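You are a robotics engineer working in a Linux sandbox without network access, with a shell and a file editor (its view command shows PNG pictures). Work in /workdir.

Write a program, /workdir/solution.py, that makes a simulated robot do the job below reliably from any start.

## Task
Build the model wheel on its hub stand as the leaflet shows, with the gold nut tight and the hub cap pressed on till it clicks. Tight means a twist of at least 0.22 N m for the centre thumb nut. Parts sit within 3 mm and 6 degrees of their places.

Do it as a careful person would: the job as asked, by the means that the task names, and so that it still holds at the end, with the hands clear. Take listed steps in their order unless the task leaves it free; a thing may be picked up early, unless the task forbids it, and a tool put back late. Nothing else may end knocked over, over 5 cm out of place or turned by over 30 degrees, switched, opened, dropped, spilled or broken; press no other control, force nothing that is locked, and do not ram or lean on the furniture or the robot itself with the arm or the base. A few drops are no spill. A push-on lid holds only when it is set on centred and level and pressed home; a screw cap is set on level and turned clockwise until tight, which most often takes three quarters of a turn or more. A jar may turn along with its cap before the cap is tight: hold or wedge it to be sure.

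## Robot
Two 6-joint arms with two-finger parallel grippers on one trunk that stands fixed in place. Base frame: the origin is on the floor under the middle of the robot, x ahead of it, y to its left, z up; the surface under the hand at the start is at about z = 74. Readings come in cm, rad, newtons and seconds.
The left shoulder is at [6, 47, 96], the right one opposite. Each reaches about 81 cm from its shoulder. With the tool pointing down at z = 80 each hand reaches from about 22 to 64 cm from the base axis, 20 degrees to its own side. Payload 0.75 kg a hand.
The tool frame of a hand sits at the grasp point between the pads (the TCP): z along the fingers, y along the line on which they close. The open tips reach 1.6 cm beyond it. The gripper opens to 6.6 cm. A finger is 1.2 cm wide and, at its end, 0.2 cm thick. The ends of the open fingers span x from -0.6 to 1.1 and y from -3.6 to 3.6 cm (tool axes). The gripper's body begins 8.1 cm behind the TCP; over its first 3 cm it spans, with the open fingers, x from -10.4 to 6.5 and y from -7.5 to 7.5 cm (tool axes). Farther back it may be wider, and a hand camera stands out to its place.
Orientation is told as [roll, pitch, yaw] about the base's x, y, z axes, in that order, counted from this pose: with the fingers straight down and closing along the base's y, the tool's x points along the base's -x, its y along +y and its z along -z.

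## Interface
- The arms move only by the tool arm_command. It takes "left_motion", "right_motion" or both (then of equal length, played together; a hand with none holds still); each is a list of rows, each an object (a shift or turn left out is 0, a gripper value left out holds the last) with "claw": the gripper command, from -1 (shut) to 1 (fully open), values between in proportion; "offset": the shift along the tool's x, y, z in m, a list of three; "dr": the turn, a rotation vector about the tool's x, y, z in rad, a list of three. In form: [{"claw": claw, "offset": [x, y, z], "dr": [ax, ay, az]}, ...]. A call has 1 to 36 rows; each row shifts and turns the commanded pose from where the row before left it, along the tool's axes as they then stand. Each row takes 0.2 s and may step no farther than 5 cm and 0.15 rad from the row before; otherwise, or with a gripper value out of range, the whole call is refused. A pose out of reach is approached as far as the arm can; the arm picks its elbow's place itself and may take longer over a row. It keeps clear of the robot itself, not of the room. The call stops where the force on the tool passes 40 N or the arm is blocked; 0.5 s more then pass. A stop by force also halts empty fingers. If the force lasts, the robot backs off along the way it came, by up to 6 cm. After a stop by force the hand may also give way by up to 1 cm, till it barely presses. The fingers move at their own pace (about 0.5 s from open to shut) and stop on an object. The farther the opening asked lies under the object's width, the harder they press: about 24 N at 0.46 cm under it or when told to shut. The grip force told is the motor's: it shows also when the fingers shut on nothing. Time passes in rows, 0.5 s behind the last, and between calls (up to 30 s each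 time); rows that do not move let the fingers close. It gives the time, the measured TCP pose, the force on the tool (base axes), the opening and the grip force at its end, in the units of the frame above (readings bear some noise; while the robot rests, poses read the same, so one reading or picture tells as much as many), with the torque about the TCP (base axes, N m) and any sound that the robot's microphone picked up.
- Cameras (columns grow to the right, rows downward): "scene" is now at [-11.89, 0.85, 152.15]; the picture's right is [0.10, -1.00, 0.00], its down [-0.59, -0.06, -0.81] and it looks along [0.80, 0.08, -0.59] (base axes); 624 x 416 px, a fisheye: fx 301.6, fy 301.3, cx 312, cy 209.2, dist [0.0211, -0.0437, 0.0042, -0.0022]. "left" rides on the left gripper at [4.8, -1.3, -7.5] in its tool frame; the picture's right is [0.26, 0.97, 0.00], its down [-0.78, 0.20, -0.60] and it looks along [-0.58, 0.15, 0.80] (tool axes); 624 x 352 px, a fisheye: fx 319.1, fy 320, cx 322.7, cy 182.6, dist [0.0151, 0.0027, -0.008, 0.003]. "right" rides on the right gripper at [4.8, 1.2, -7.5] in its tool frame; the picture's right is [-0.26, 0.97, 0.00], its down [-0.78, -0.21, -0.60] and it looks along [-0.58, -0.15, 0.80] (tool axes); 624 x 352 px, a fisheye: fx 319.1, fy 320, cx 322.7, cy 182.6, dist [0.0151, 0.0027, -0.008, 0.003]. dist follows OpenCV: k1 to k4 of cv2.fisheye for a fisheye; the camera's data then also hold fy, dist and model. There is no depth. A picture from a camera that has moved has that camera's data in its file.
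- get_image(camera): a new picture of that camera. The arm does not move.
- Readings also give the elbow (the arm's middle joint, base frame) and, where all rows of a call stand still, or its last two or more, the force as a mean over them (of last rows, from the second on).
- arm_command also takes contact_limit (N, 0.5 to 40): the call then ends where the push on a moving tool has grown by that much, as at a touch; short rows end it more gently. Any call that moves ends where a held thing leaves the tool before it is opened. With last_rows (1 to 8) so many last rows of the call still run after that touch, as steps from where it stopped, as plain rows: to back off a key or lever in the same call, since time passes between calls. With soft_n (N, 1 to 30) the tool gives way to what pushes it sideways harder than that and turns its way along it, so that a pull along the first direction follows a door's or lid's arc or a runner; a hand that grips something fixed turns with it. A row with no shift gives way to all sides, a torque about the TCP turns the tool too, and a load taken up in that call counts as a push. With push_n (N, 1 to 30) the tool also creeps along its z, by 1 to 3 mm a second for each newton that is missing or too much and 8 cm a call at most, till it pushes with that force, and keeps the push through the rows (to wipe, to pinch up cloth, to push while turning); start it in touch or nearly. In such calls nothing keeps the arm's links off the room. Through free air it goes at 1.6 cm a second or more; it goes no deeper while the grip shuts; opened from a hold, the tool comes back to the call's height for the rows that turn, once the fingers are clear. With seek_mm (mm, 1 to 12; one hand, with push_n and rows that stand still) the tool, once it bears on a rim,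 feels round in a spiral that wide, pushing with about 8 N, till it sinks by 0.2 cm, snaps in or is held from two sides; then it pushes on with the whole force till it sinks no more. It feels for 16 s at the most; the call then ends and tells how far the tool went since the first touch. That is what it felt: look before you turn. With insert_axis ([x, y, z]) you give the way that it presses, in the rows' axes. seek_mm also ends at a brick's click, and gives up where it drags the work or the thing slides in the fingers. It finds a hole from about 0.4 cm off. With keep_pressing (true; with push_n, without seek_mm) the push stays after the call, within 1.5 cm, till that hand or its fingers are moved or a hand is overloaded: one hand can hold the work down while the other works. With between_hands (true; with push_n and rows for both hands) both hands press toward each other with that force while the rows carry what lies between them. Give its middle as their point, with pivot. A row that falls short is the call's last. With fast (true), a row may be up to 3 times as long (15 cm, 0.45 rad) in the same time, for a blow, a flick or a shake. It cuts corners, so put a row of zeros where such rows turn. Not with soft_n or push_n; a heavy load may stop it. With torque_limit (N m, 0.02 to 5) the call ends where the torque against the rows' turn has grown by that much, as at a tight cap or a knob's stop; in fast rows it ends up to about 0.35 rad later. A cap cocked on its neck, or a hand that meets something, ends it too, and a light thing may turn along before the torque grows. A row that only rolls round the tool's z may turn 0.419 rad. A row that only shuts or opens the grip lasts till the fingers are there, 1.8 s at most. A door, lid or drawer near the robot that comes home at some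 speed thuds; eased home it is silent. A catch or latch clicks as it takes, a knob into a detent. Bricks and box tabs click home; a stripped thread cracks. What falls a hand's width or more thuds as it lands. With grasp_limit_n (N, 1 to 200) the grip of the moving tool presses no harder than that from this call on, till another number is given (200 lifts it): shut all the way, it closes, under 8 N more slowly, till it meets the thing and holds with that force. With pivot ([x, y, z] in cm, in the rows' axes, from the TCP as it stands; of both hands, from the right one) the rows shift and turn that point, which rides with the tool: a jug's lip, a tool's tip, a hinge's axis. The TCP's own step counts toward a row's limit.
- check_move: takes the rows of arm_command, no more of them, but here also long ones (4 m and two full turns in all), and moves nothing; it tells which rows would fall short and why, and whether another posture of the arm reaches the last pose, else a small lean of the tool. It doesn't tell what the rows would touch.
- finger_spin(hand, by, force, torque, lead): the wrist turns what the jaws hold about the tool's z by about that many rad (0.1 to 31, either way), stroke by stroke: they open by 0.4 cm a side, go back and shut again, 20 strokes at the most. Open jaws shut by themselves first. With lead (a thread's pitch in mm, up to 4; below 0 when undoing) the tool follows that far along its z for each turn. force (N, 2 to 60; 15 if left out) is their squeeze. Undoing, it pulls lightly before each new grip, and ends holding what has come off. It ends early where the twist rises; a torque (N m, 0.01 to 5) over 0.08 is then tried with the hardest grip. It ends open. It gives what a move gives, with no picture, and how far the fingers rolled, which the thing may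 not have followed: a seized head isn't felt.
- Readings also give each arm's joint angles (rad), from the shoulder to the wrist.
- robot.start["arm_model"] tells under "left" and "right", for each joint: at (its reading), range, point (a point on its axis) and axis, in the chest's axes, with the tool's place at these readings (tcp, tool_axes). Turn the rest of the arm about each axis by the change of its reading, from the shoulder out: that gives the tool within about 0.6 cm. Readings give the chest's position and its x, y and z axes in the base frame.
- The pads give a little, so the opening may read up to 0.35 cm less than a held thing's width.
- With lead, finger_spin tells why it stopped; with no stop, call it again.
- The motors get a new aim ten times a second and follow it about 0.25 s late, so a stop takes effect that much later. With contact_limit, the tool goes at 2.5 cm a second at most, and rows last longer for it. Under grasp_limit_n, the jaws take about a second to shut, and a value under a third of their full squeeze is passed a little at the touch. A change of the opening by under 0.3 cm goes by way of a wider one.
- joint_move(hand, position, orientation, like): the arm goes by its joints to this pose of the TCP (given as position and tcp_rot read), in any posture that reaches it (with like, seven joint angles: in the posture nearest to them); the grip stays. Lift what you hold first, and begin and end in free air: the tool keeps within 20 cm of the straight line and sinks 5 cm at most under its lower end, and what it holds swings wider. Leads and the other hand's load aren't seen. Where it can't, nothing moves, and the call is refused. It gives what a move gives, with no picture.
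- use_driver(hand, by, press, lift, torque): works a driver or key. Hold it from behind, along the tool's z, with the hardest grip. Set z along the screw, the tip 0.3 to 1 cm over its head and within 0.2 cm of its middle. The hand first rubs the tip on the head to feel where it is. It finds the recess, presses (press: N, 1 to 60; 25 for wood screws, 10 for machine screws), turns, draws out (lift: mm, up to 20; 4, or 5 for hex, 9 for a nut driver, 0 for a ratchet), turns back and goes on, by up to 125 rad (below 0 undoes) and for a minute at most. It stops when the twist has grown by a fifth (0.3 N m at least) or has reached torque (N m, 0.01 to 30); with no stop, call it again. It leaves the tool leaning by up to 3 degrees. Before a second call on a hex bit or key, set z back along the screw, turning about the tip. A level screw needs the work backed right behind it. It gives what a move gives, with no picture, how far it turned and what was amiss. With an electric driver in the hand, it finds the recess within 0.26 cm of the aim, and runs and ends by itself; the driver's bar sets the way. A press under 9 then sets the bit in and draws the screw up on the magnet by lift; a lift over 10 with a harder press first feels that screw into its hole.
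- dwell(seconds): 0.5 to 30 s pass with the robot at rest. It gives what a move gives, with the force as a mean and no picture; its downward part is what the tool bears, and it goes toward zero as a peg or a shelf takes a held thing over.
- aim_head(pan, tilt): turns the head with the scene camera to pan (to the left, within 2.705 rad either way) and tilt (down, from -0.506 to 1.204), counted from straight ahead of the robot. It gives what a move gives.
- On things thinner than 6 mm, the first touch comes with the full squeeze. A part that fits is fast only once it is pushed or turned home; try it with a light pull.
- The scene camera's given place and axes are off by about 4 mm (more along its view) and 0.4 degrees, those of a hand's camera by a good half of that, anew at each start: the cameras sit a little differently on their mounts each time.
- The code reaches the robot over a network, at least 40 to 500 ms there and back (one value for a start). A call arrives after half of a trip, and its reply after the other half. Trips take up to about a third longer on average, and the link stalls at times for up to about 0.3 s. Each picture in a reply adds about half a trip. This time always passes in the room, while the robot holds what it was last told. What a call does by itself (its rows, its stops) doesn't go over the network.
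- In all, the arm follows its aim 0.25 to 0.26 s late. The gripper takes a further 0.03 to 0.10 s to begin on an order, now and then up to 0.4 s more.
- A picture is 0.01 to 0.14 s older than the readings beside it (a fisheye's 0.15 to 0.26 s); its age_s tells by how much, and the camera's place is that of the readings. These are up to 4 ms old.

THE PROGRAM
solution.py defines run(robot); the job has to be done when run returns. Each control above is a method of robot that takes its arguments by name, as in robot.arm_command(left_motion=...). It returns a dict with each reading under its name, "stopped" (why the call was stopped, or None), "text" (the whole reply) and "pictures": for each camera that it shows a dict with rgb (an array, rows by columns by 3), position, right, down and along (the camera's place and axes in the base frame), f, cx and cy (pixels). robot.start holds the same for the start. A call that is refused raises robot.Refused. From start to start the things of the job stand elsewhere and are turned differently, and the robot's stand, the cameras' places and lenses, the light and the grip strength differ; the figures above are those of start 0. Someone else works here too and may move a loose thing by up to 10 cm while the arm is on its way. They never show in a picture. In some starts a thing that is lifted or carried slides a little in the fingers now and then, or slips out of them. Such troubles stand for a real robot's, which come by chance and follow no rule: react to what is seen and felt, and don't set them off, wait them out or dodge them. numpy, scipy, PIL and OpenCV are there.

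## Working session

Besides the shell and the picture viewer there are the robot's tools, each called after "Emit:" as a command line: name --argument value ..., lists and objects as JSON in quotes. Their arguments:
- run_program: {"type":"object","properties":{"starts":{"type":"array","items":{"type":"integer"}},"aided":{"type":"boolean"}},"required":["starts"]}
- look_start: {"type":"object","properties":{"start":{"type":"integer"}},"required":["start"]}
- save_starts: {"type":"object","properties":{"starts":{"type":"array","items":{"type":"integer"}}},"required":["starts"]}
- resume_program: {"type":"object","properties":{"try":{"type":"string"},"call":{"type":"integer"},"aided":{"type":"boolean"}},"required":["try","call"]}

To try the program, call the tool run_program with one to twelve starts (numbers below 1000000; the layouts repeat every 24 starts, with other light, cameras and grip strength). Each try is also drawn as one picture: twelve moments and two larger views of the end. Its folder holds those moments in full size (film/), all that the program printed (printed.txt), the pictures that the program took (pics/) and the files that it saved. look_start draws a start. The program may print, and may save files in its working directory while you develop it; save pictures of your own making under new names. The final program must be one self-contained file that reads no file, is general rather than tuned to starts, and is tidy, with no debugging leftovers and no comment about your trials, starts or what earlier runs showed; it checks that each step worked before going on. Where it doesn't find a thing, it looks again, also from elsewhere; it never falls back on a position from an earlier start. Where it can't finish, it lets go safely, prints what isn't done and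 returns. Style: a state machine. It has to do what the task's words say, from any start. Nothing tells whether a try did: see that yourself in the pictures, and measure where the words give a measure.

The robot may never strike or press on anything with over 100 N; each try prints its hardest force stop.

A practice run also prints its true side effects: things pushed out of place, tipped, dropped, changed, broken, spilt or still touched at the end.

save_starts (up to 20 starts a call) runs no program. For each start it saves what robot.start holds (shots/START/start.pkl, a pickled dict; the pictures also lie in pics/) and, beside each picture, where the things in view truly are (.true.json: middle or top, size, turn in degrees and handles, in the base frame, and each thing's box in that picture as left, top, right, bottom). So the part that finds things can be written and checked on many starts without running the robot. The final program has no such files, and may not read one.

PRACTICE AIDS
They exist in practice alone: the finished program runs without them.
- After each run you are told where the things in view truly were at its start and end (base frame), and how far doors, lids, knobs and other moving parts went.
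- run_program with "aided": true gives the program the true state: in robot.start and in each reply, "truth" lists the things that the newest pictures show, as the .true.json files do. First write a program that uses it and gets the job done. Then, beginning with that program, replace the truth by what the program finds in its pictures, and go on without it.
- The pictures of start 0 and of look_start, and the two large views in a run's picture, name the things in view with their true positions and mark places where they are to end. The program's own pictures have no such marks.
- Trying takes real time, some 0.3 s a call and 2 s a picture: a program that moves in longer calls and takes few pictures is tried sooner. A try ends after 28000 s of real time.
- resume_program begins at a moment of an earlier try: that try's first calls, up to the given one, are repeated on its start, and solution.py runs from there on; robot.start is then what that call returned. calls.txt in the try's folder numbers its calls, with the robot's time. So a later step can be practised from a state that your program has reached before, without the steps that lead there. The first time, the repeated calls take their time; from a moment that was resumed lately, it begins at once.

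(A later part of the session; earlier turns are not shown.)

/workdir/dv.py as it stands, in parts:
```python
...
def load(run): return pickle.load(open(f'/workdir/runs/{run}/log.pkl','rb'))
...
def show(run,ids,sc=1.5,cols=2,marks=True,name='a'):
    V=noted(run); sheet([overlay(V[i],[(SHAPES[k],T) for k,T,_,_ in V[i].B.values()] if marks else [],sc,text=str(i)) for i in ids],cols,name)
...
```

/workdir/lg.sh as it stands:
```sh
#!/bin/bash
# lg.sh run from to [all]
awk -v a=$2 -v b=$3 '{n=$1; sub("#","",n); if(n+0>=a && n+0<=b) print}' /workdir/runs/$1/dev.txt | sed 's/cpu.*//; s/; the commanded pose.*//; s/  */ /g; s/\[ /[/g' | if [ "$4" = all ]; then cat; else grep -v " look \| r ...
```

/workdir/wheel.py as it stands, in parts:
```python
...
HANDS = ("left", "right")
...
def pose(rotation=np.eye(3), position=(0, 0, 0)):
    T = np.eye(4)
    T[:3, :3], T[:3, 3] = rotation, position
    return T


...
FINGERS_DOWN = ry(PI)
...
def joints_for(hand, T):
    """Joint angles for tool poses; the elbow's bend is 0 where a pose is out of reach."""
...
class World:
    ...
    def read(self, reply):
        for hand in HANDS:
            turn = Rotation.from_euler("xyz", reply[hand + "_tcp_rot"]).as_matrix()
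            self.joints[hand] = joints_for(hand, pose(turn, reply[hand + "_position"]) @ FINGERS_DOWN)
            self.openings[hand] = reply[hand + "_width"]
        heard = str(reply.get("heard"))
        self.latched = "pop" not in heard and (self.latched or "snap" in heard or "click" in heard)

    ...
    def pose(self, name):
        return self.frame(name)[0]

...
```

```bash
cd /workdir && ./lg.sh 014_start58 366 392 all | cut -c1-170; python -c "
from dv import *
show('014_start58',[371,379,382,389],1.0,2)
L=load('014_start58')
for i in range(372,383):
    n,k,r=L[i][:3]; print(i,n,len(k.get('right_motion',[])),r.get('right_position'),r.get('right_force'),r.get('right_width'))
"; cat src/b_vision.py
```

```text
368 726 look insert [44.38 -8.61 81.34] seen 0.69 shown 136 tilt 0/0 err [0.28 -0.41 0.14] dyaw -0 off [0.09 -0.07 0.87] 0 w 0.48 wheel 0.53/343
368 726 fit insert 8 
371 730 look insert [44.59 -8.5 82.63] seen 0.67 shown 135 tilt 0/0 err [0.29 -0.4 0.13] dyaw -1 off [0.32 -0.16 2.17] 1 w 0.48 wheel 0.58/377
 #377 the right tool went since the first touch: [-0.27, -0.06, -0.03]
379 758 look insert [44.06 -8.71 80.74] seen 0.82 shown 68 tilt 1/0 err [0.26 -0.41 0.34] dyaw -1 off [-0.16 0.02 0.27] 2 w 0.48 wheel 0.54/313
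379 758 fit insert 8 
382 762 look insert [42.73 -7.46 82.62] seen 0.71 shown 142 tilt 2/1 err [0.23 -0.36 0.22] dyaw 0
 #387 the right tool went since the first touch: [-0.01, 0.09, -0.29]
389 788 look insert [43.87 -8.49 81.37] seen 0.58 shown 123 tilt 6/6 err [0.37 -0.09 0.17] dyaw -0 off [0.3 0.01 0.92] 7 w 0.52 wheel 0.49/351
389 788 fit insert 8 
392 792 look insert [43.66 -8.78 82.12] seen 0.51 shown 119 tilt 2/9 err [0.46 -0.08 0.02] dyaw 1 off [0.09 -0.03 1.66] 3 w 0.48 wheel 0.56/358
372 arm_command 4 [43.96, -8.24, 83.96] [1.9, 1.3, 2.0] 0.48
373 arm_command 4 [44.25, -8.0, 83.98] [1.7, 0.6, 0.7] 0.48
374 arm_command 4 [44.08, -8.17, 84.06] [10.4, 9.8, -2.2] 0.48
375 arm_command 6 [44.01, -8.31, 82.86] [-5.4, -5.3, 1.2] 0.48
376 arm_command 5 [44.12, -8.26, 82.7] [-7.6, -9.4, 9.4] 0.48
377 arm_command 3 [43.82, -8.34, 82.7] [2.8, -3.3, 7.6] 0.48
378 arm_command 4 [43.79, -8.34, 82.7] [2.9, -5.3, 3.0] 0.48
379 get_image 0 None None None
380 arm_command 5 [42.92, -8.09, 83.27] [4.7, 0.5, -5.8] 0.49
381 arm_command 5 [42.54, -7.08, 84.65] [6.1, 5.4, -2.3] 0.48
382 get_image 0 None None None
# --------------------------------------------------------------------------------------------- vision

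FEWEST_MARKS = 10


def soft(x):
    return np.clip(0.5 + x, 0, 1)


def sample(image, pixels):
    column, row = pixels.reshape(len(pixels), -1, 2).astype(np.float32).transpose(2, 0, 1)
    values = cv2.remap(image, column, row, cv2.INTER_LINEAR, borderMode=cv2.BORDER_REPLICATE)
    return values.reshape(pixels.shape[:-1] + image.shape[2:])


class View:
    """One fisheye picture and the pose that its camera is believed to have had."""

    def __init__(self, camera, picture, white):
        self.camera, self.white, self.joints = camera, white, None
        self.image = cv2.GaussianBlur(np.asarray(picture["rgb"], np.float32), (0, 0), 0.7)
        self.size = np.array(self.image.shape[1::-1])
        left, _, right = np.linalg.svd(np.array([picture["right"], picture["down"], picture["along"]]).T)
        self.told = self.pose = pose(left @ right, picture["position"])
        self.focal = np.array([picture["f"], picture["fy"]])
        self.centre = np.array([picture["cx"], picture["cy"]])
        self.lens = np.r_[np.array(picture["dist"])[::-1], 1.0]
        self.covered = np.zeros(self.image.shape[:2], np.uint8)

    @property
    def eye(self):
        return self.pose[:3, 3]

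    def pixels(self, points):
        local = (np.asarray(points) - self.eye) @ self.pose[:3, :3]
        off_axis = np.maximum(norm(local[..., :2]), 1e-9)
        angle = np.arctan2(off_axis, local[..., 2])
        bent = angle * np.polyval(self.lens, np.minimum(angle, 1.35) ** 2)
        return local[..., :2] * (bent / off_axis)[..., None] * self.focal + self.centre

    def rays(self, pixels):
        flat = (np.asarray(pixels, float) - self.centre) / self.focal
        angle = bent = np.maximum(norm(flat), 1e-9)
        for _ in range(6):
            angle = bent / np.polyval(self.lens, np.minimum(angle, 1.35) ** 2)
        local = np.concatenate([flat * (np.sin(angle) / bent)[..., None], np.cos(angle)[..., None]], -1)
        return local @ self.pose[:3, :3].T

    def meets(self, pixels, z):
        """Where the rays of pixels meet a level plane."""
        rays = self.rays(pixels)
        return self.eye + rays * ((z - self.eye[2]) / np.minimum(rays[..., 2], -1e-3))[..., None]

    def silhouette(self, shape, T):
        mask = np.zeros_like(self.covered)
        for corners in (16 * self.pixels(apply(T, shape.triangles.reshape(-1, 3)))).astype(np.int32).reshape(-1, 3, 2):
            cv2.fillConvexPoly(mask, corners, 1, shift=4)
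        return mask

    def cover_fingers(self, tool, opening):
        shares = np.linspace(0, 1, 5)[:, None, None]
        for cuts in finger_cuts(opening):
            slices = np.concatenate([a + shares * (b - a) for a, b in zip(cuts, cuts[1:])])
            for pair in zip(slices, slices[1:]):
                corners = self.pixels(apply(tool, np.concatenate(pair))).round().astype(np.int32)
                cv2.fillConvexPoly(self.covered, cv2.convexHull(corners), 1)
        self.covered = cv2.dilate(self.covered, np.ones((7, 7), np.uint8))

    def shows(self, pixels):
        inside = np.all((pixels > 3) & (pixels < self.size - 4), -1)
        column, row = np.moveaxis(np.clip(pixels, 0, self.size - 1).round().astype(int), -1, 0)
        return inside & (self.covered[row, column] == 0)

    def colours(self, pixels):
        return sample(self.image, pixels)

    def likeness(self, colours, tone):
        """From 0 to 1, how well colours fit a tone; hues count from that of the mat."""
        logs = np.log((colours + 6) / (self.white + 6))
        red, blue = logs[..., 0] - logs[..., 1], logs[..., 2] - logs[..., 1]
        if tone == RED:
            return soft((red + 0.8 * blue - 0.5) / 0.3)
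        if tone == BLUE:
            return soft((blue - red - 0.35) / 0.3)
        if tone == GOLD:
            return soft((-blue - 0.55) / 0.2) * soft((0.3 - red - 0.8 * blue) / 0.2)
        if tone == GREEN:
            return soft((0.075 - np.hypot(red, 0.6 * blue)) / 0.05)
        if tone == GREY:
            return soft((red - 0.05) / 0.05) * soft((0.26 - red + blue) / 0.14) * soft((0.12 + red - blue) / 0.1)
        return np.ones(red.shape)


class Marks:
    """The points at which a posed shape should show edges in a view, and the edges found near them."""

    def __init__(self, view, shape, T, occluders=(), spacing=3, masked=True):
        self.view, self.shape = view, shape
        eye = apply(inverse(T), view.eye)
        facing = np.sum(unit(eye - shape.points) * [shape.side_a, shape.side_b], 2)
        outline = (facing[0] > 0) != (facing[1] > 0)
        i = np.nonzero(outline | (shape.crease & (facing[0] > 0)))[0]
        pixels = view.pixels(apply(T, shape.points[i]))
        keep = np.unique((pixels // spacing) @ [1, 4096], return_index=True)[1]
        i, pixels = i[keep], pixels[keep]
        keep = view.shows(pixels) if masked else np.all((pixels > 3) & (pixels < view.size - 4), -1)
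        for other, where in ((shape, T), *occluders):
            back = inverse(where)
            keep[keep] = ~other.hides(apply(back, view.eye), apply(back @ T, shape.points[i[keep]]))
        self.index = i = i[keep]
        # A face seen at a grazing angle mirrors its surroundings, so the thing's colour ends at its near edge.
        coloured = np.clip((facing[:, i] - 0.1) / 0.35, 0, 1)
        self.outline = np.where(shape.crease[i], abs(coloured[0] - coloured[1]), 1.0)
        self.inner = shape.crease[i] * coloured.min(0)
        self.trust = 0.2 + 0.8 * (self.outline + self.inner)
        self.place(T)

    def __len__(self):
        return len(self.index)

    def place(self, T):
        points = self.shape.points[self.index]
        self.pixels = self.view.pixels(apply(T, points))
        slopes = np.stack([self.view.pixels(apply(T, points + step)) - self.pixels for step in 1e-3 * np.eye(3)], 2) / 1e-3
        along = unit(np.einsum("nij,nj->ni", slopes, self.shape.along[self.index]))
        normal = np.c_[-along[:, 1], along[:, 0]]
        gain = np.einsum("ni,nij->nj", normal, slopes)
        sign = np.where(np.sum(gain * (self.shape.side_a + self.shape.side_b)[self.index], 1) < 0, -1, 1)[:, None]
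        self.normal, gain = normal * sign, gain * sign
        self.gain = np.c_[np.cross(points, gain), gain]
        return self

    def scan(self, reach):
        """Measures the edge strength across each mark, favouring outlines that have the thing's tone inside."""
        steps = np.arange(-reach - 3, reach + 3.01, 0.5)
        across = self.pixels[:, None] + self.normal[:, None] * steps[:, None]
        along = (self.normal[:, ::-1] * [1.5, -1.5])[:, None]
        colours = sum(self.view.colours(across + k * along) for k in (-1, 0, 1)) / 3
        change = (colours[:, 2:] - colours[:, :-2])[:, 3:-3]
        level = gaussian_filter1d(colours, 5, axis=1, mode="nearest")[:, 4:-4] + 6
        brightness = np.sum(change * unit(level), 2) ** 2
        strength = np.sqrt(brightness + 25 * np.maximum(np.sum(change ** 2, 2) - brightness, 0)) / (norm(level) + 60)
        likeness = self.view.likeness(colours, self.shape.tone)
        self.steps, self.strength = steps[4:-4], strength
        self.inside, self.outside = likeness[:, :-8], likeness[:, 8:]
        peaks = (strength >= maximum_filter1d(strength, 3, axis=1)) & (strength > 0.022)
        peaks[:, [0, -1]] = False
        self.peaks = peaks * np.minimum(strength / 0.09, 1) * (0.25 + 0.75 * self.inside)
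        return self

    def match(self, expected, width):
        """Offsets of the likeliest edges near the expected offsets, and how much to trust each."""
        scores = self.peaks * np.exp(-0.5 * ((self.steps - expected[:, None]) / width) ** 2)
        rows, best = np.arange(len(self)), np.clip(scores.argmax(1), 1, len(self.steps) - 2)
        a, b, c = [self.strength[rows, best + k] for k in (-1, 0, 1)]
        offsets = self.steps[best] + 0.5 * np.clip(0.5 * (a - c) / np.minimum(a - 2 * b + c, -1e-9), -1, 1)
        return offsets, self.peaks[rows, best] / (1 + ((offsets - expected) / (0.6 * width)) ** 4)

    def evidence(self, twist, width):
        """Normal equations for a twist from the marks' pose; outlines may all be a little wide or narrow."""
        offsets, weights = self.match(self.gain @ twist, width)
        weights = weights * self.trust
        rows = np.c_[self.gain, self.outline]
        H, b = rows.T @ (rows * weights[:, None]) / 0.6, rows.T @ (weights * offsets) / 0.6
        share = H[:6, 6] / (H[6, 6] + 0.4 ** -2)
        return H[:6, :6] - np.outer(share, H[6, :6]), b[:6] - share * b[6]

    def support(self, twist=np.zeros(6)):
        """For each mark, from 0 to 1, how well the picture bears it out."""
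        return self.match(self.gain @ twist, 1.6)[1]

    def likelihood(self, T):
        """How well a small part is borne out: by its edges, by its tone within its outline, and by its inner relief."""
        column, row = np.clip(self.pixels + 4 * self.normal, 0, self.view.size - 1).round().astype(int).T
        within = self.view.silhouette(self.shape, T)[row, column]
        outline = self.outline * (1 - within)
        contrast = outline @ (self.inside - self.outside)[:, len(self.steps) // 2]
        relief = within @ (self.support() - 0.4)
        return 0.7 * self.agreement() + (0.3 * contrast + 0.6 * relief) / max(outline.sum(), FEWEST_MARKS)

    def agreement(self, twist=np.zeros(6)):
        weights = self.outline + 0.4 * self.inner
        return weights @ self.support(twist) / max(weights.sum(), 1e-9)


def hunt(marks, gains, rounds=(3.0, 2.2, 1.6, 1.2)):
    """Searches widely for the unit-variance unknowns that put most marks on edges; gains are in pixels."""
    random = np.random.RandomState(0)
    pick = np.linspace(0, len(gains) - 1, min(len(gains), 260)).astype(int)
    peaks, gains, steps = np.concatenate([m.peaks for m in marks])[pick], gains[pick].astype(np.float32), marks[0].steps
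    trust = np.concatenate([m.trust for m in marks])[pick, None]
    count = gains.shape[1]
    trials = np.r_[np.zeros((1, count)), 1.1 * random.randn(1500, count)]
    for blur in rounds:
        field = np.minimum(gaussian_filter1d(peaks, 2 * blur, axis=1) * 5 * blur, 1)
        field = np.pad(trust * (field - 0.7 * field.mean(1, keepdims=True)), ((0, 0), (1, 1))).astype(np.float32)
        columns = np.clip(((gains @ trials.T.astype(np.float32) - steps[0]) * 2 + 1.5).astype(np.int32), 0, len(steps) + 1)
        scores = np.take_along_axis(field, columns, 1).sum(0) - 0.7 * np.sum(trials ** 2, 1)
        best = trials[np.argsort(-scores)[:30]]
        spread = np.linalg.cholesky(np.linalg.inv(gains.T @ gains / len(gains) * count / blur ** 2 + 2 * np.eye(count)))
        trials = np.r_[best, best[random.randint(30, size=700)] + random.randn(700, count) @ spread.T]
    return best[0]


class Fit:
    """Twists for several sightings of shapes, drawn from their joint prior toward the edges in the pictures."""

    def __init__(self, poses, prior):
        self.poses, self.prior, self.posterior = poses, prior, prior
        self.H, self.b, self.twists = np.zeros_like(prior), np.zeros(len(prior)), np.zeros((len(poses), 6))

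    def posed(self, k):
        return self.poses[k] @ twisted(self.twists[k])

    def capture(self, marks):
        """Searches as widely as the doubt asks for. Marks are given by the number of their sighting."""
        rows = np.concatenate([np.arange(6 * k, 6 * k + 6) for k in marks])
        values, vectors = np.linalg.eigh(self.posterior[np.ix_(rows, rows)])
        root = vectors * np.sqrt(np.maximum(values, 0))
        gains = np.concatenate([m.gain @ root[6 * i:6 * i + 6] for i, m in enumerate(marks.values())])
        blur = np.percentile(norm(gains), 80)
        if blur > 1.0:
            modes = np.linalg.svd(gains, full_matrices=False)[2][:6].T
            scans = [m.scan(int(min(3 * blur + 3, 45))) for m in marks.values()]
            self.twists[list(marks)] += (root @ modes @ hunt(scans, gains @ modes)).reshape(-1, 6)
        self.settle({k: m.place(self.posed(k)).scan(5) for k, m in marks.items()}, (2.5, 2.0, 1.5, 1.4))

    def settle(self, marks, widths):
        """Draws the marks onto edges ever more tightly, drops sightings that don't agree, and tells how all agree."""
        origin = self.twists.copy()
        for width in widths:
            for k, m in marks.items():
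                s, moved = slice(6 * k, 6 * k + 6), self.twists[k] - origin[k]
                self.H[s, s], self.b[s] = 0, 0
                if len(m) >= FEWEST_MARKS and (width != widths[-1] or m.agreement(moved) > 0.4):
                    self.H[s, s], self.b[s] = m.evidence(moved, width)
                    self.b[s] += self.H[s, s] @ origin[k]
            self.posterior = self.prior @ np.linalg.inv(np.eye(len(self.b)) + self.H @ self.prior)
            self.twists = (self.posterior @ self.b).reshape(-1, 6)
        return {k: m.agreement(self.twists[k] - origin[k]) for k, m in marks.items() if len(m) >= FEWEST_MARKS}

    def finish(self, marks):
        return self.settle({k: m.scan(3) if len(m) else m for k, m in marks.items()}, (1.5, 1.2, 1.1))
```

View /workdir/v/a.png

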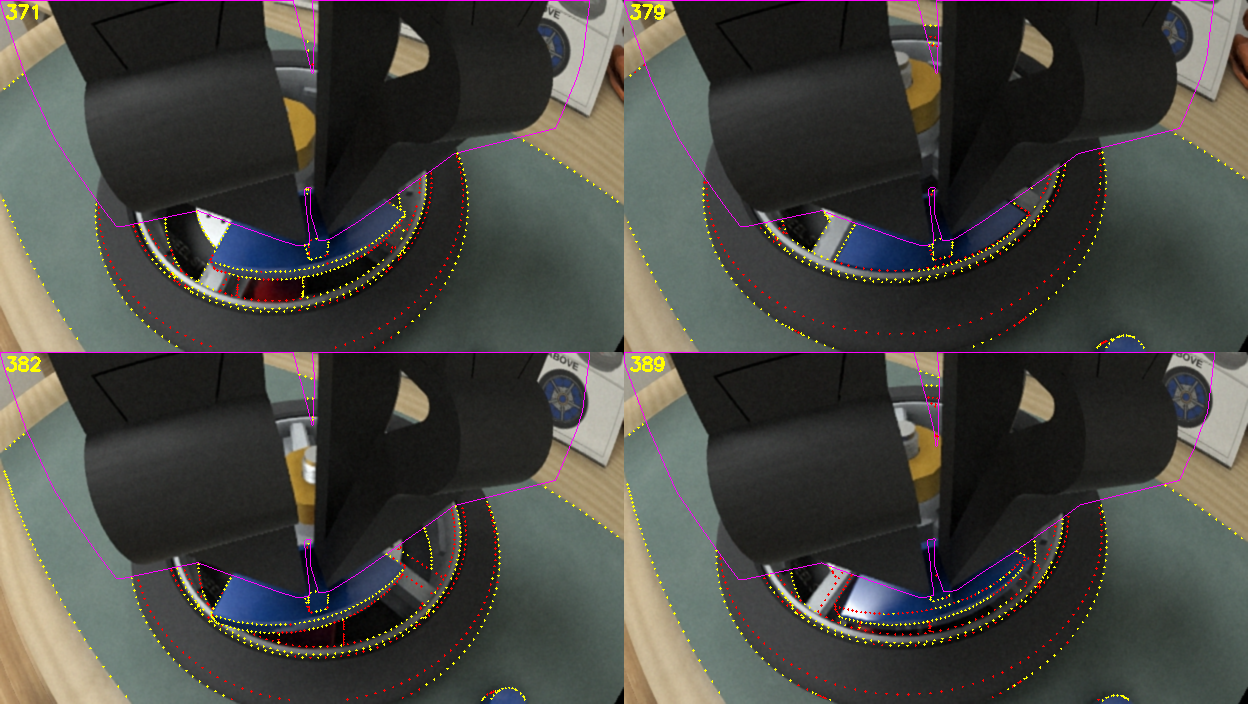

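```bash
cd /workdir && cat > q5.py <<'E'
from dv import *
import re, glob
for run in sorted(glob.glob('runs/014_*')):
    run=run[5:]; L=load(run); a=[];b=[]; to=0; st=0
    def tq(r,h):
        T=pose(Rotation.from_euler('xyz',r[h+'_tcp_rot']).as_matrix())@FINGERS_DOWN
        return np.dot(r[h+'_wrist_torque'],T[:3,2])/T[2,2]
    for j in range(1,len(L)-4):
        k,r=L[j][1],L[j][2]
        if k.get('torque_limit') and not r['stopped']:
            h=[x for x in HANDS if x+'_motion' in k][0]; a.append(tq(r,h))
            if not L[j+1][1].get('torque_limit'): b.append(tq(L[j+3][2],h)) if h+'_wrist_torque' in L[j+3][2] else 0
        if k.get('seek_mm'): to+=not r['stopped']; st+=bool(r['stopped'])
    print(run,'running %.3f sd %.3f | free return %.3f sd %.3f | seeks stopped %d timeout %d'%(np.mean(a),np.std(a),np.mean(b),np.std(b),st,to))
E
python q5.py
```

```text
014_start48 running 0.040 sd 0.037 | free return -0.008 sd 0.017 | seeks stopped 1 timeout 0
014_start49 running 0.047 sd 0.040 | free return -0.013 sd 0.020 | seeks stopped 0 timeout 0
014_start50 running 0.011 sd 0.038 | free return 0.012 sd 0.019 | seeks stopped 2 timeout 0
014_start51 running 0.040 sd 0.021 | free return -0.003 sd 0.030 | seeks stopped 2 timeout 0
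014_start52 running 0.024 sd 0.039 | free return -0.001 sd 0.017 | seeks stopped 2 timeout 0
014_start53 running 0.035 sd 0.034 | free return 0.008 sd 0.018 | seeks stopped 1 timeout 0
014_start54 running -0.083 sd 0.044 | free return 0.063 sd 0.024 | seeks stopped 2 timeout 0
014_start55 running -0.009 sd 0.053 | free return 0.011 sd 0.025 | seeks stopped 1 timeout 0
014_start56 running 0.038 sd 0.023 | free return 0.004 sd 0.024 | seeks stopped 1 timeout 1
014_start57 running 0.045 sd 0.026 | free return 0.004 sd 0.018 | seeks stopped 0 timeout 0
014_start58 running 0.045 sd 0.023 | free return 0.000 sd 0.026 | seeks stopped 2 timeout 4
014_start59 running 0.041 sd 0.023 | free return -0.009 sd 0.021 | seeks stopped 2 timeout 0
```

```bash
cd /workdir && cat > q6.py <<'E'
from dv import *
import re, glob
for run in sys.argv[1:]:
  L=load(run)
  for h in HANDS:
    X=[];Q=[]
    for j in range(1,len(L)-4):
        k,r=L[j][1],L[j][2]
        if h+'_motion' in k and r[h+'_width']>4.5 and len(k[h+'_motion'])>3:
            T=pose(Rotation.from_euler('xyz',r[h+'_tcp_rot']).as_matrix(),r[h+'_position'])@FINGERS_DOWN
            X.append(np.r_[np.array(r[h+'_wrist_torque'])@T[:3,:3],np.array(r[h+'_force'])@T[:3,:3]/100]); Q.append(joints_for(h,T))
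    X=np.array(X);Q=np.array(Q)
    if len(X)<20: continue
    A=np.c_[X[:,[0,1,3,4,5]],np.ones(len(X))]; c=np.linalg.lstsq(A,X[:,2],rcond=None)[0]
    print(run,h,len(X),'sd',X.std(0),'coef',c,'res %.3f'%np.std(X[:,2]-A@c),'near stretch %d sd %.3f'%((Q[:,2]<0.8).sum(),np.sqrt(np.mean(X[Q[:,2]<0.8,2]**2)) if (Q[:,2]<0.8).any() else 0),'q5<0.6: %d %.3f'%((Q[:,4]<0.6).sum(),np.sqrt(np.mean(X[Q[:,4]<0.6,2]**2)) if (Q[:,4]<0.6).any() else 0))
    if run.endswith('54') and h=='left':
        for x,q in list(zip(X,Q))[20:110:5]: print('   ',x,q)
E
python q6.py 014_start54 014_start55 014_start48 012_start45 014_start59
```

```text
014_start54 left 159 sd [0.14 0.11 0.04 0.06 0.07 0.06] coef [-0.13 -0.16  0.19  0.05  0.19 -0.01] res 0.037 near stretch 28 sd 0.034 q5<0.6: 13 0.053
    [-0.18  0.08 -0.09  0.02  0.04 -0.05] [-0.92  1.03  1.08  1.04  0.58 -1.53]
    [-0.03  0.09  0.05 -0.06  0.01  0.08] [-0.95  0.72  1.54  1.1   0.54 -0.1 ]
    [-0.05  0.16  0.03 -0.01 -0.   -0.03] [-0.54  0.57  1.72 -0.05  0.73 -0.06]
    [-0.2  -0.01 -0.06 -0.    0.07 -0.04] [-0.98  0.77  1.64  0.54  0.7  -1.74]
    [-0.08  0.12 -0.02  0.06  0.11 -0.06] [-0.95  1.12  0.73  0.57  1.02 -1.25]
    [ 0.2  -0.03 -0.07  0.07  0.09 -0.06] [-0.9   1.07  0.83  0.53  0.83 -1.09]
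    [-0.09 -0.01  0.01 -0.06 -0.11  0.09] [-0.9   1.09  0.82  0.53  0.84 -1.09]
    [ 0.23 -0.04 -0.05  0.07  0.1  -0.06] [-0.9   1.09  0.81  0.52  0.85 -1.08]
    [-0.16  0.12 -0.07 -0.04 -0.05  0.01] [-0.9   1.08  0.83  0.54  0.82 -1.1 ]
    [-0.2   0.08  0.01 -0.04 -0.07  0.06] [-0.9   1.08  0.83  0.54  0.83 -1.09]
    [ 0.21 -0.04 -0.04  0.08  0.08 -0.07] [-0.9   1.08  0.83  0.54  0.84 -1.11]
    [ 0.22 -0.03 -0.08  0.06  0.09 -0.06] [-0.9   1.08  0.83  0.54  0.84 -1.11]
    [ 0.17 -0.06 -0.03  0.01  0.    0.04] [-0.9   1.09  0.82  0.54  0.84 -1.11]
    [ 0.19 -0.02 -0.04  0.06  0.09 -0.06] [-0.9   1.09  0.81  0.54  0.84 -1.11]
    [ 0.2  -0.04 -0.02  0.07  0.1  -0.06] [-0.9   1.09  0.83  0.54  0.84 -1.12]
    [ 0.16 -0.06 -0.06  0.07  0.1  -0.06] [-0.9   1.09  0.82  0.53  0.84 -1.1 ]
    [ 0.23  0.   -0.07  0.05  0.09 -0.06] [-0.91  1.08  0.85  0.55  0.82 -1.13]
    [-0.15  0.14 -0.04 -0.07 -0.11  0.09] [-0.9   1.09  0.84  0.55  0.81 -1.12]
014_start54 right 34 sd [0.1  0.13 0.04 0.07 0.05 0.05] coef [0.03 0.04 0.04 0.06 0.31 0.01] res 0.033 near stretch 14 sd 0.046 q5<0.6: 4 0.054
014_start55 left 118 sd [0.15 0.14 0.03 0.06 0.08 0.04] coef [-0.03 -0.05 -0.04  0.03 -0.03 -0.  ] res 0.030 near stretch 78 sd 0.030 q5<0.6: 2 0.006
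014_start55 right 36 sd [0.08 0.13 0.04 0.06 0.05 0.03] coef [-0.01  0.03 -0.19  0.06 -0.34 -0.  ] res 0.035 near stretch 10 sd 0.038 q5<0.6: 1 0.059
014_start48 left 114 sd [0.12 0.16 0.03 0.08 0.07 0.03] coef [-0.03 -0.02 -0.02  0.07 -0.12  0.  ] res 0.025 near stretch 87 sd 0.023 q5<0.6: 0 0.000
014_start48 right 53 sd [0.14 0.15 0.04 0.06 0.06 0.04] coef [-0.    0.01 -0.15  0.11 -0.1  -0.01] res 0.038 near stretch 21 sd 0.033 q5<0.6: 2 0.069
012_start45 left 139 sd [0.15 0.14 0.03 0.05 0.07 0.05] coef [-0.05 -0.02  0.04  0.04  0.1  -0.  ] res 0.030 near stretch 97 sd 0.031 q5<0.6: 7 0.035
012_start45 right 39 sd [0.09 0.12 0.03 0.06 0.05 0.03] coef [-0.08  0.01 -0.02  0.08 -0.04  0.01] res 0.030 near stretch 10 sd 0.027 q5<0.6: 0 0.000
014_start59 left 34 sd [0.11 0.15 0.04 0.06 0.03 0.04] coef [ 0.12 -0.04  0.13 -0.36  0.02 -0.  ] res 0.037 near stretch 1 sd 0.041 q5<0.6: 4 0.045
014_start59 right 140 sd [0.13 0.15 0.02 0.08 0.07 0.03] coef [ 0.03  0.02  0.02  0.02 -0.07  0.  ] res 0.024 near stretch 100 sd 0.024 q5<0.6: 1 0.035
```

```bash
cd /workdir && cat > q7.py <<'E'
from dv import *
import re, glob
for run in sorted(glob.glob('runs/014_*'))+['runs/012_start45','runs/012_start42']:
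    run=run[5:]; L=load(run); txt=open(f'runs/{run}/dev.txt').read()
    ends=[int(m[1]) for m in re.finditer(r'^(\d+) \d+ tighten',txt,re.M)]; takes=[int(m[1]) for m in re.finditer(r'^(\d+) \d+ take_nut',txt,re.M)]
    for e in ends:
        s=max(t for t in takes if t<e); h=[x for x in HANDS if x+'_motion' in L[s][1]][0]
        def tq(j):
            r=L[j][2]
            if h+'_tcp_rot' not in r: return 9
            T=pose(Rotation.from_euler('xyz',r[h+'_tcp_rot']).as_matrix())@FINGERS_DOWN
            return np.dot(r[h+'_wrist_torque'],T[:3,2])/T[2,2]
        print(run[-2:],'before %.2f %.2f shut %.2f |'%(tq(s-2),tq(s-1),tq(s)),np.array([tq(j) for j in range(s+1,e-3,5)]),'| relax %.2f open %.2f back %.2f'%(tq(e-3),tq(e-2),tq(e-1)))
E
python q7.py
```

```text
48 before -0.04 0.02 shut 0.02 | [0.23 0.33 0.38 0.49] | relax -0.18 open 0.00 back -0.02
49 before 9.00 -0.01 shut 0.02 | [0.45 0.53] | relax -0.10 open -0.02 back -0.00
50 before -0.00 0.01 shut 0.04 | [0.25 0.3  0.44 0.55] | relax -0.17 open -0.02 back 0.01
51 before -0.04 -0.02 shut -0.05 | [0.29 0.45] | relax -0.21 open -0.01 back -0.01
52 before 9.00 -0.03 shut -0.02 | [0.23 0.33 0.41 0.53] | relax -0.18 open 0.00 back 0.03
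53 before -0.01 -0.03 shut -0.01 | [0.37 0.45] | relax -0.03 open -0.03 back -0.00
54 before 0.02 -0.00 shut 0.01 | [0.22 0.23 0.16 0.12] | relax 0.07 open 0.03 back -0.06
54 before 9.00 0.09 shut 0.04 | [0.15 0.19 0.13] | relax 0.04 open 0.03 back 0.05
54 before 9.00 -0.05 shut -0.02 | [ 0.08 -0.01  0.01  0.05  0.13  0.14  0.09  0.02 -0.06  0.17  0.25] | relax -0.06 open 0.01 back -0.02
54 before 0.04 -0.04 shut 0.04 | [0.31 0.2  0.16] | relax -0.03 open 0.03 back 0.03
54 before 9.00 0.01 shut -0.00 | [0.11 0.06 0.02 0.31 0.29 0.37 0.28 0.31 0.2  0.09 0.02 0.11] | relax -0.01 open -0.04 back -0.05
54 before 9.00 -0.01 shut -0.02 | [0.23 0.34 0.19] | relax 0.01 open 0.01 back -0.02
54 before 9.00 -0.04 shut 0.02 | [0.06 0.   0.14 0.23 0.3  0.25 0.29 0.2  0.21 0.21 0.01 0.1 ] | relax -0.05 open -0.04 back -0.07
54 before 9.00 -0.05 shut -0.10 | [0.21 0.15 0.17] | relax 0.06 open 0.00 back -0.02
54 before 9.00 0.02 shut 0.01 | [ 0.08  0.03 -0.05  0.13  0.37] | relax 0.03 open -0.02 back -0.01
55 before 0.03 -0.03 shut -0.03 | [0.2  0.34 0.47] | relax -0.09 open 0.01 back 0.04
56 before -0.02 -0.00 shut 0.04 | [0.2  0.33 0.5  0.41 0.39 0.37] | relax -0.05 open 0.00 back 0.03
57 before 9.00 -0.06 shut 0.01 | [0.33 0.46] | relax -0.15 open 0.02 back 0.01
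58 before 0.03 0.01 shut -0.04 | [0.39 0.51] | relax -0.15 open -0.00 back 0.01
59 before 0.00 0.04 shut -0.04 | [0.32 0.3 ] | relax -0.02 open 0.01 back 0.01
59 before -0.00 -0.01 shut 0.06 | [0.3  0.27] | relax -0.04 open 0.02 back -0.02
59 before 9.00 -0.03 shut 0.01 | [0.23 0.18] | relax -0.04 open 0.01 back -0.01
59 before 9.00 -0.02 shut 0.03 | [0.12 0.08] | relax -0.06 open 0.02 back -0.02
59 before 9.00 -0.00 shut 0.03 | [0.12 0.09 0.03 0.28 0.37 0.22 0.21 0.16 0.15 0.05 0.12 0.28] | relax -0.06 open 0.00 back -0.01
59 before -0.02 0.02 shut 0.03 | [0.4] | relax -0.07 open -0.03 back -0.00
45 before -0.00 0.00 shut 0.01 | [0.44] | relax -0.08 open -0.05 back 0.02
42 before -0.02 0.01 shut 0.02 | [0.26 0.28 0.47] | relax -0.10 open 0.03 back -0.02
```

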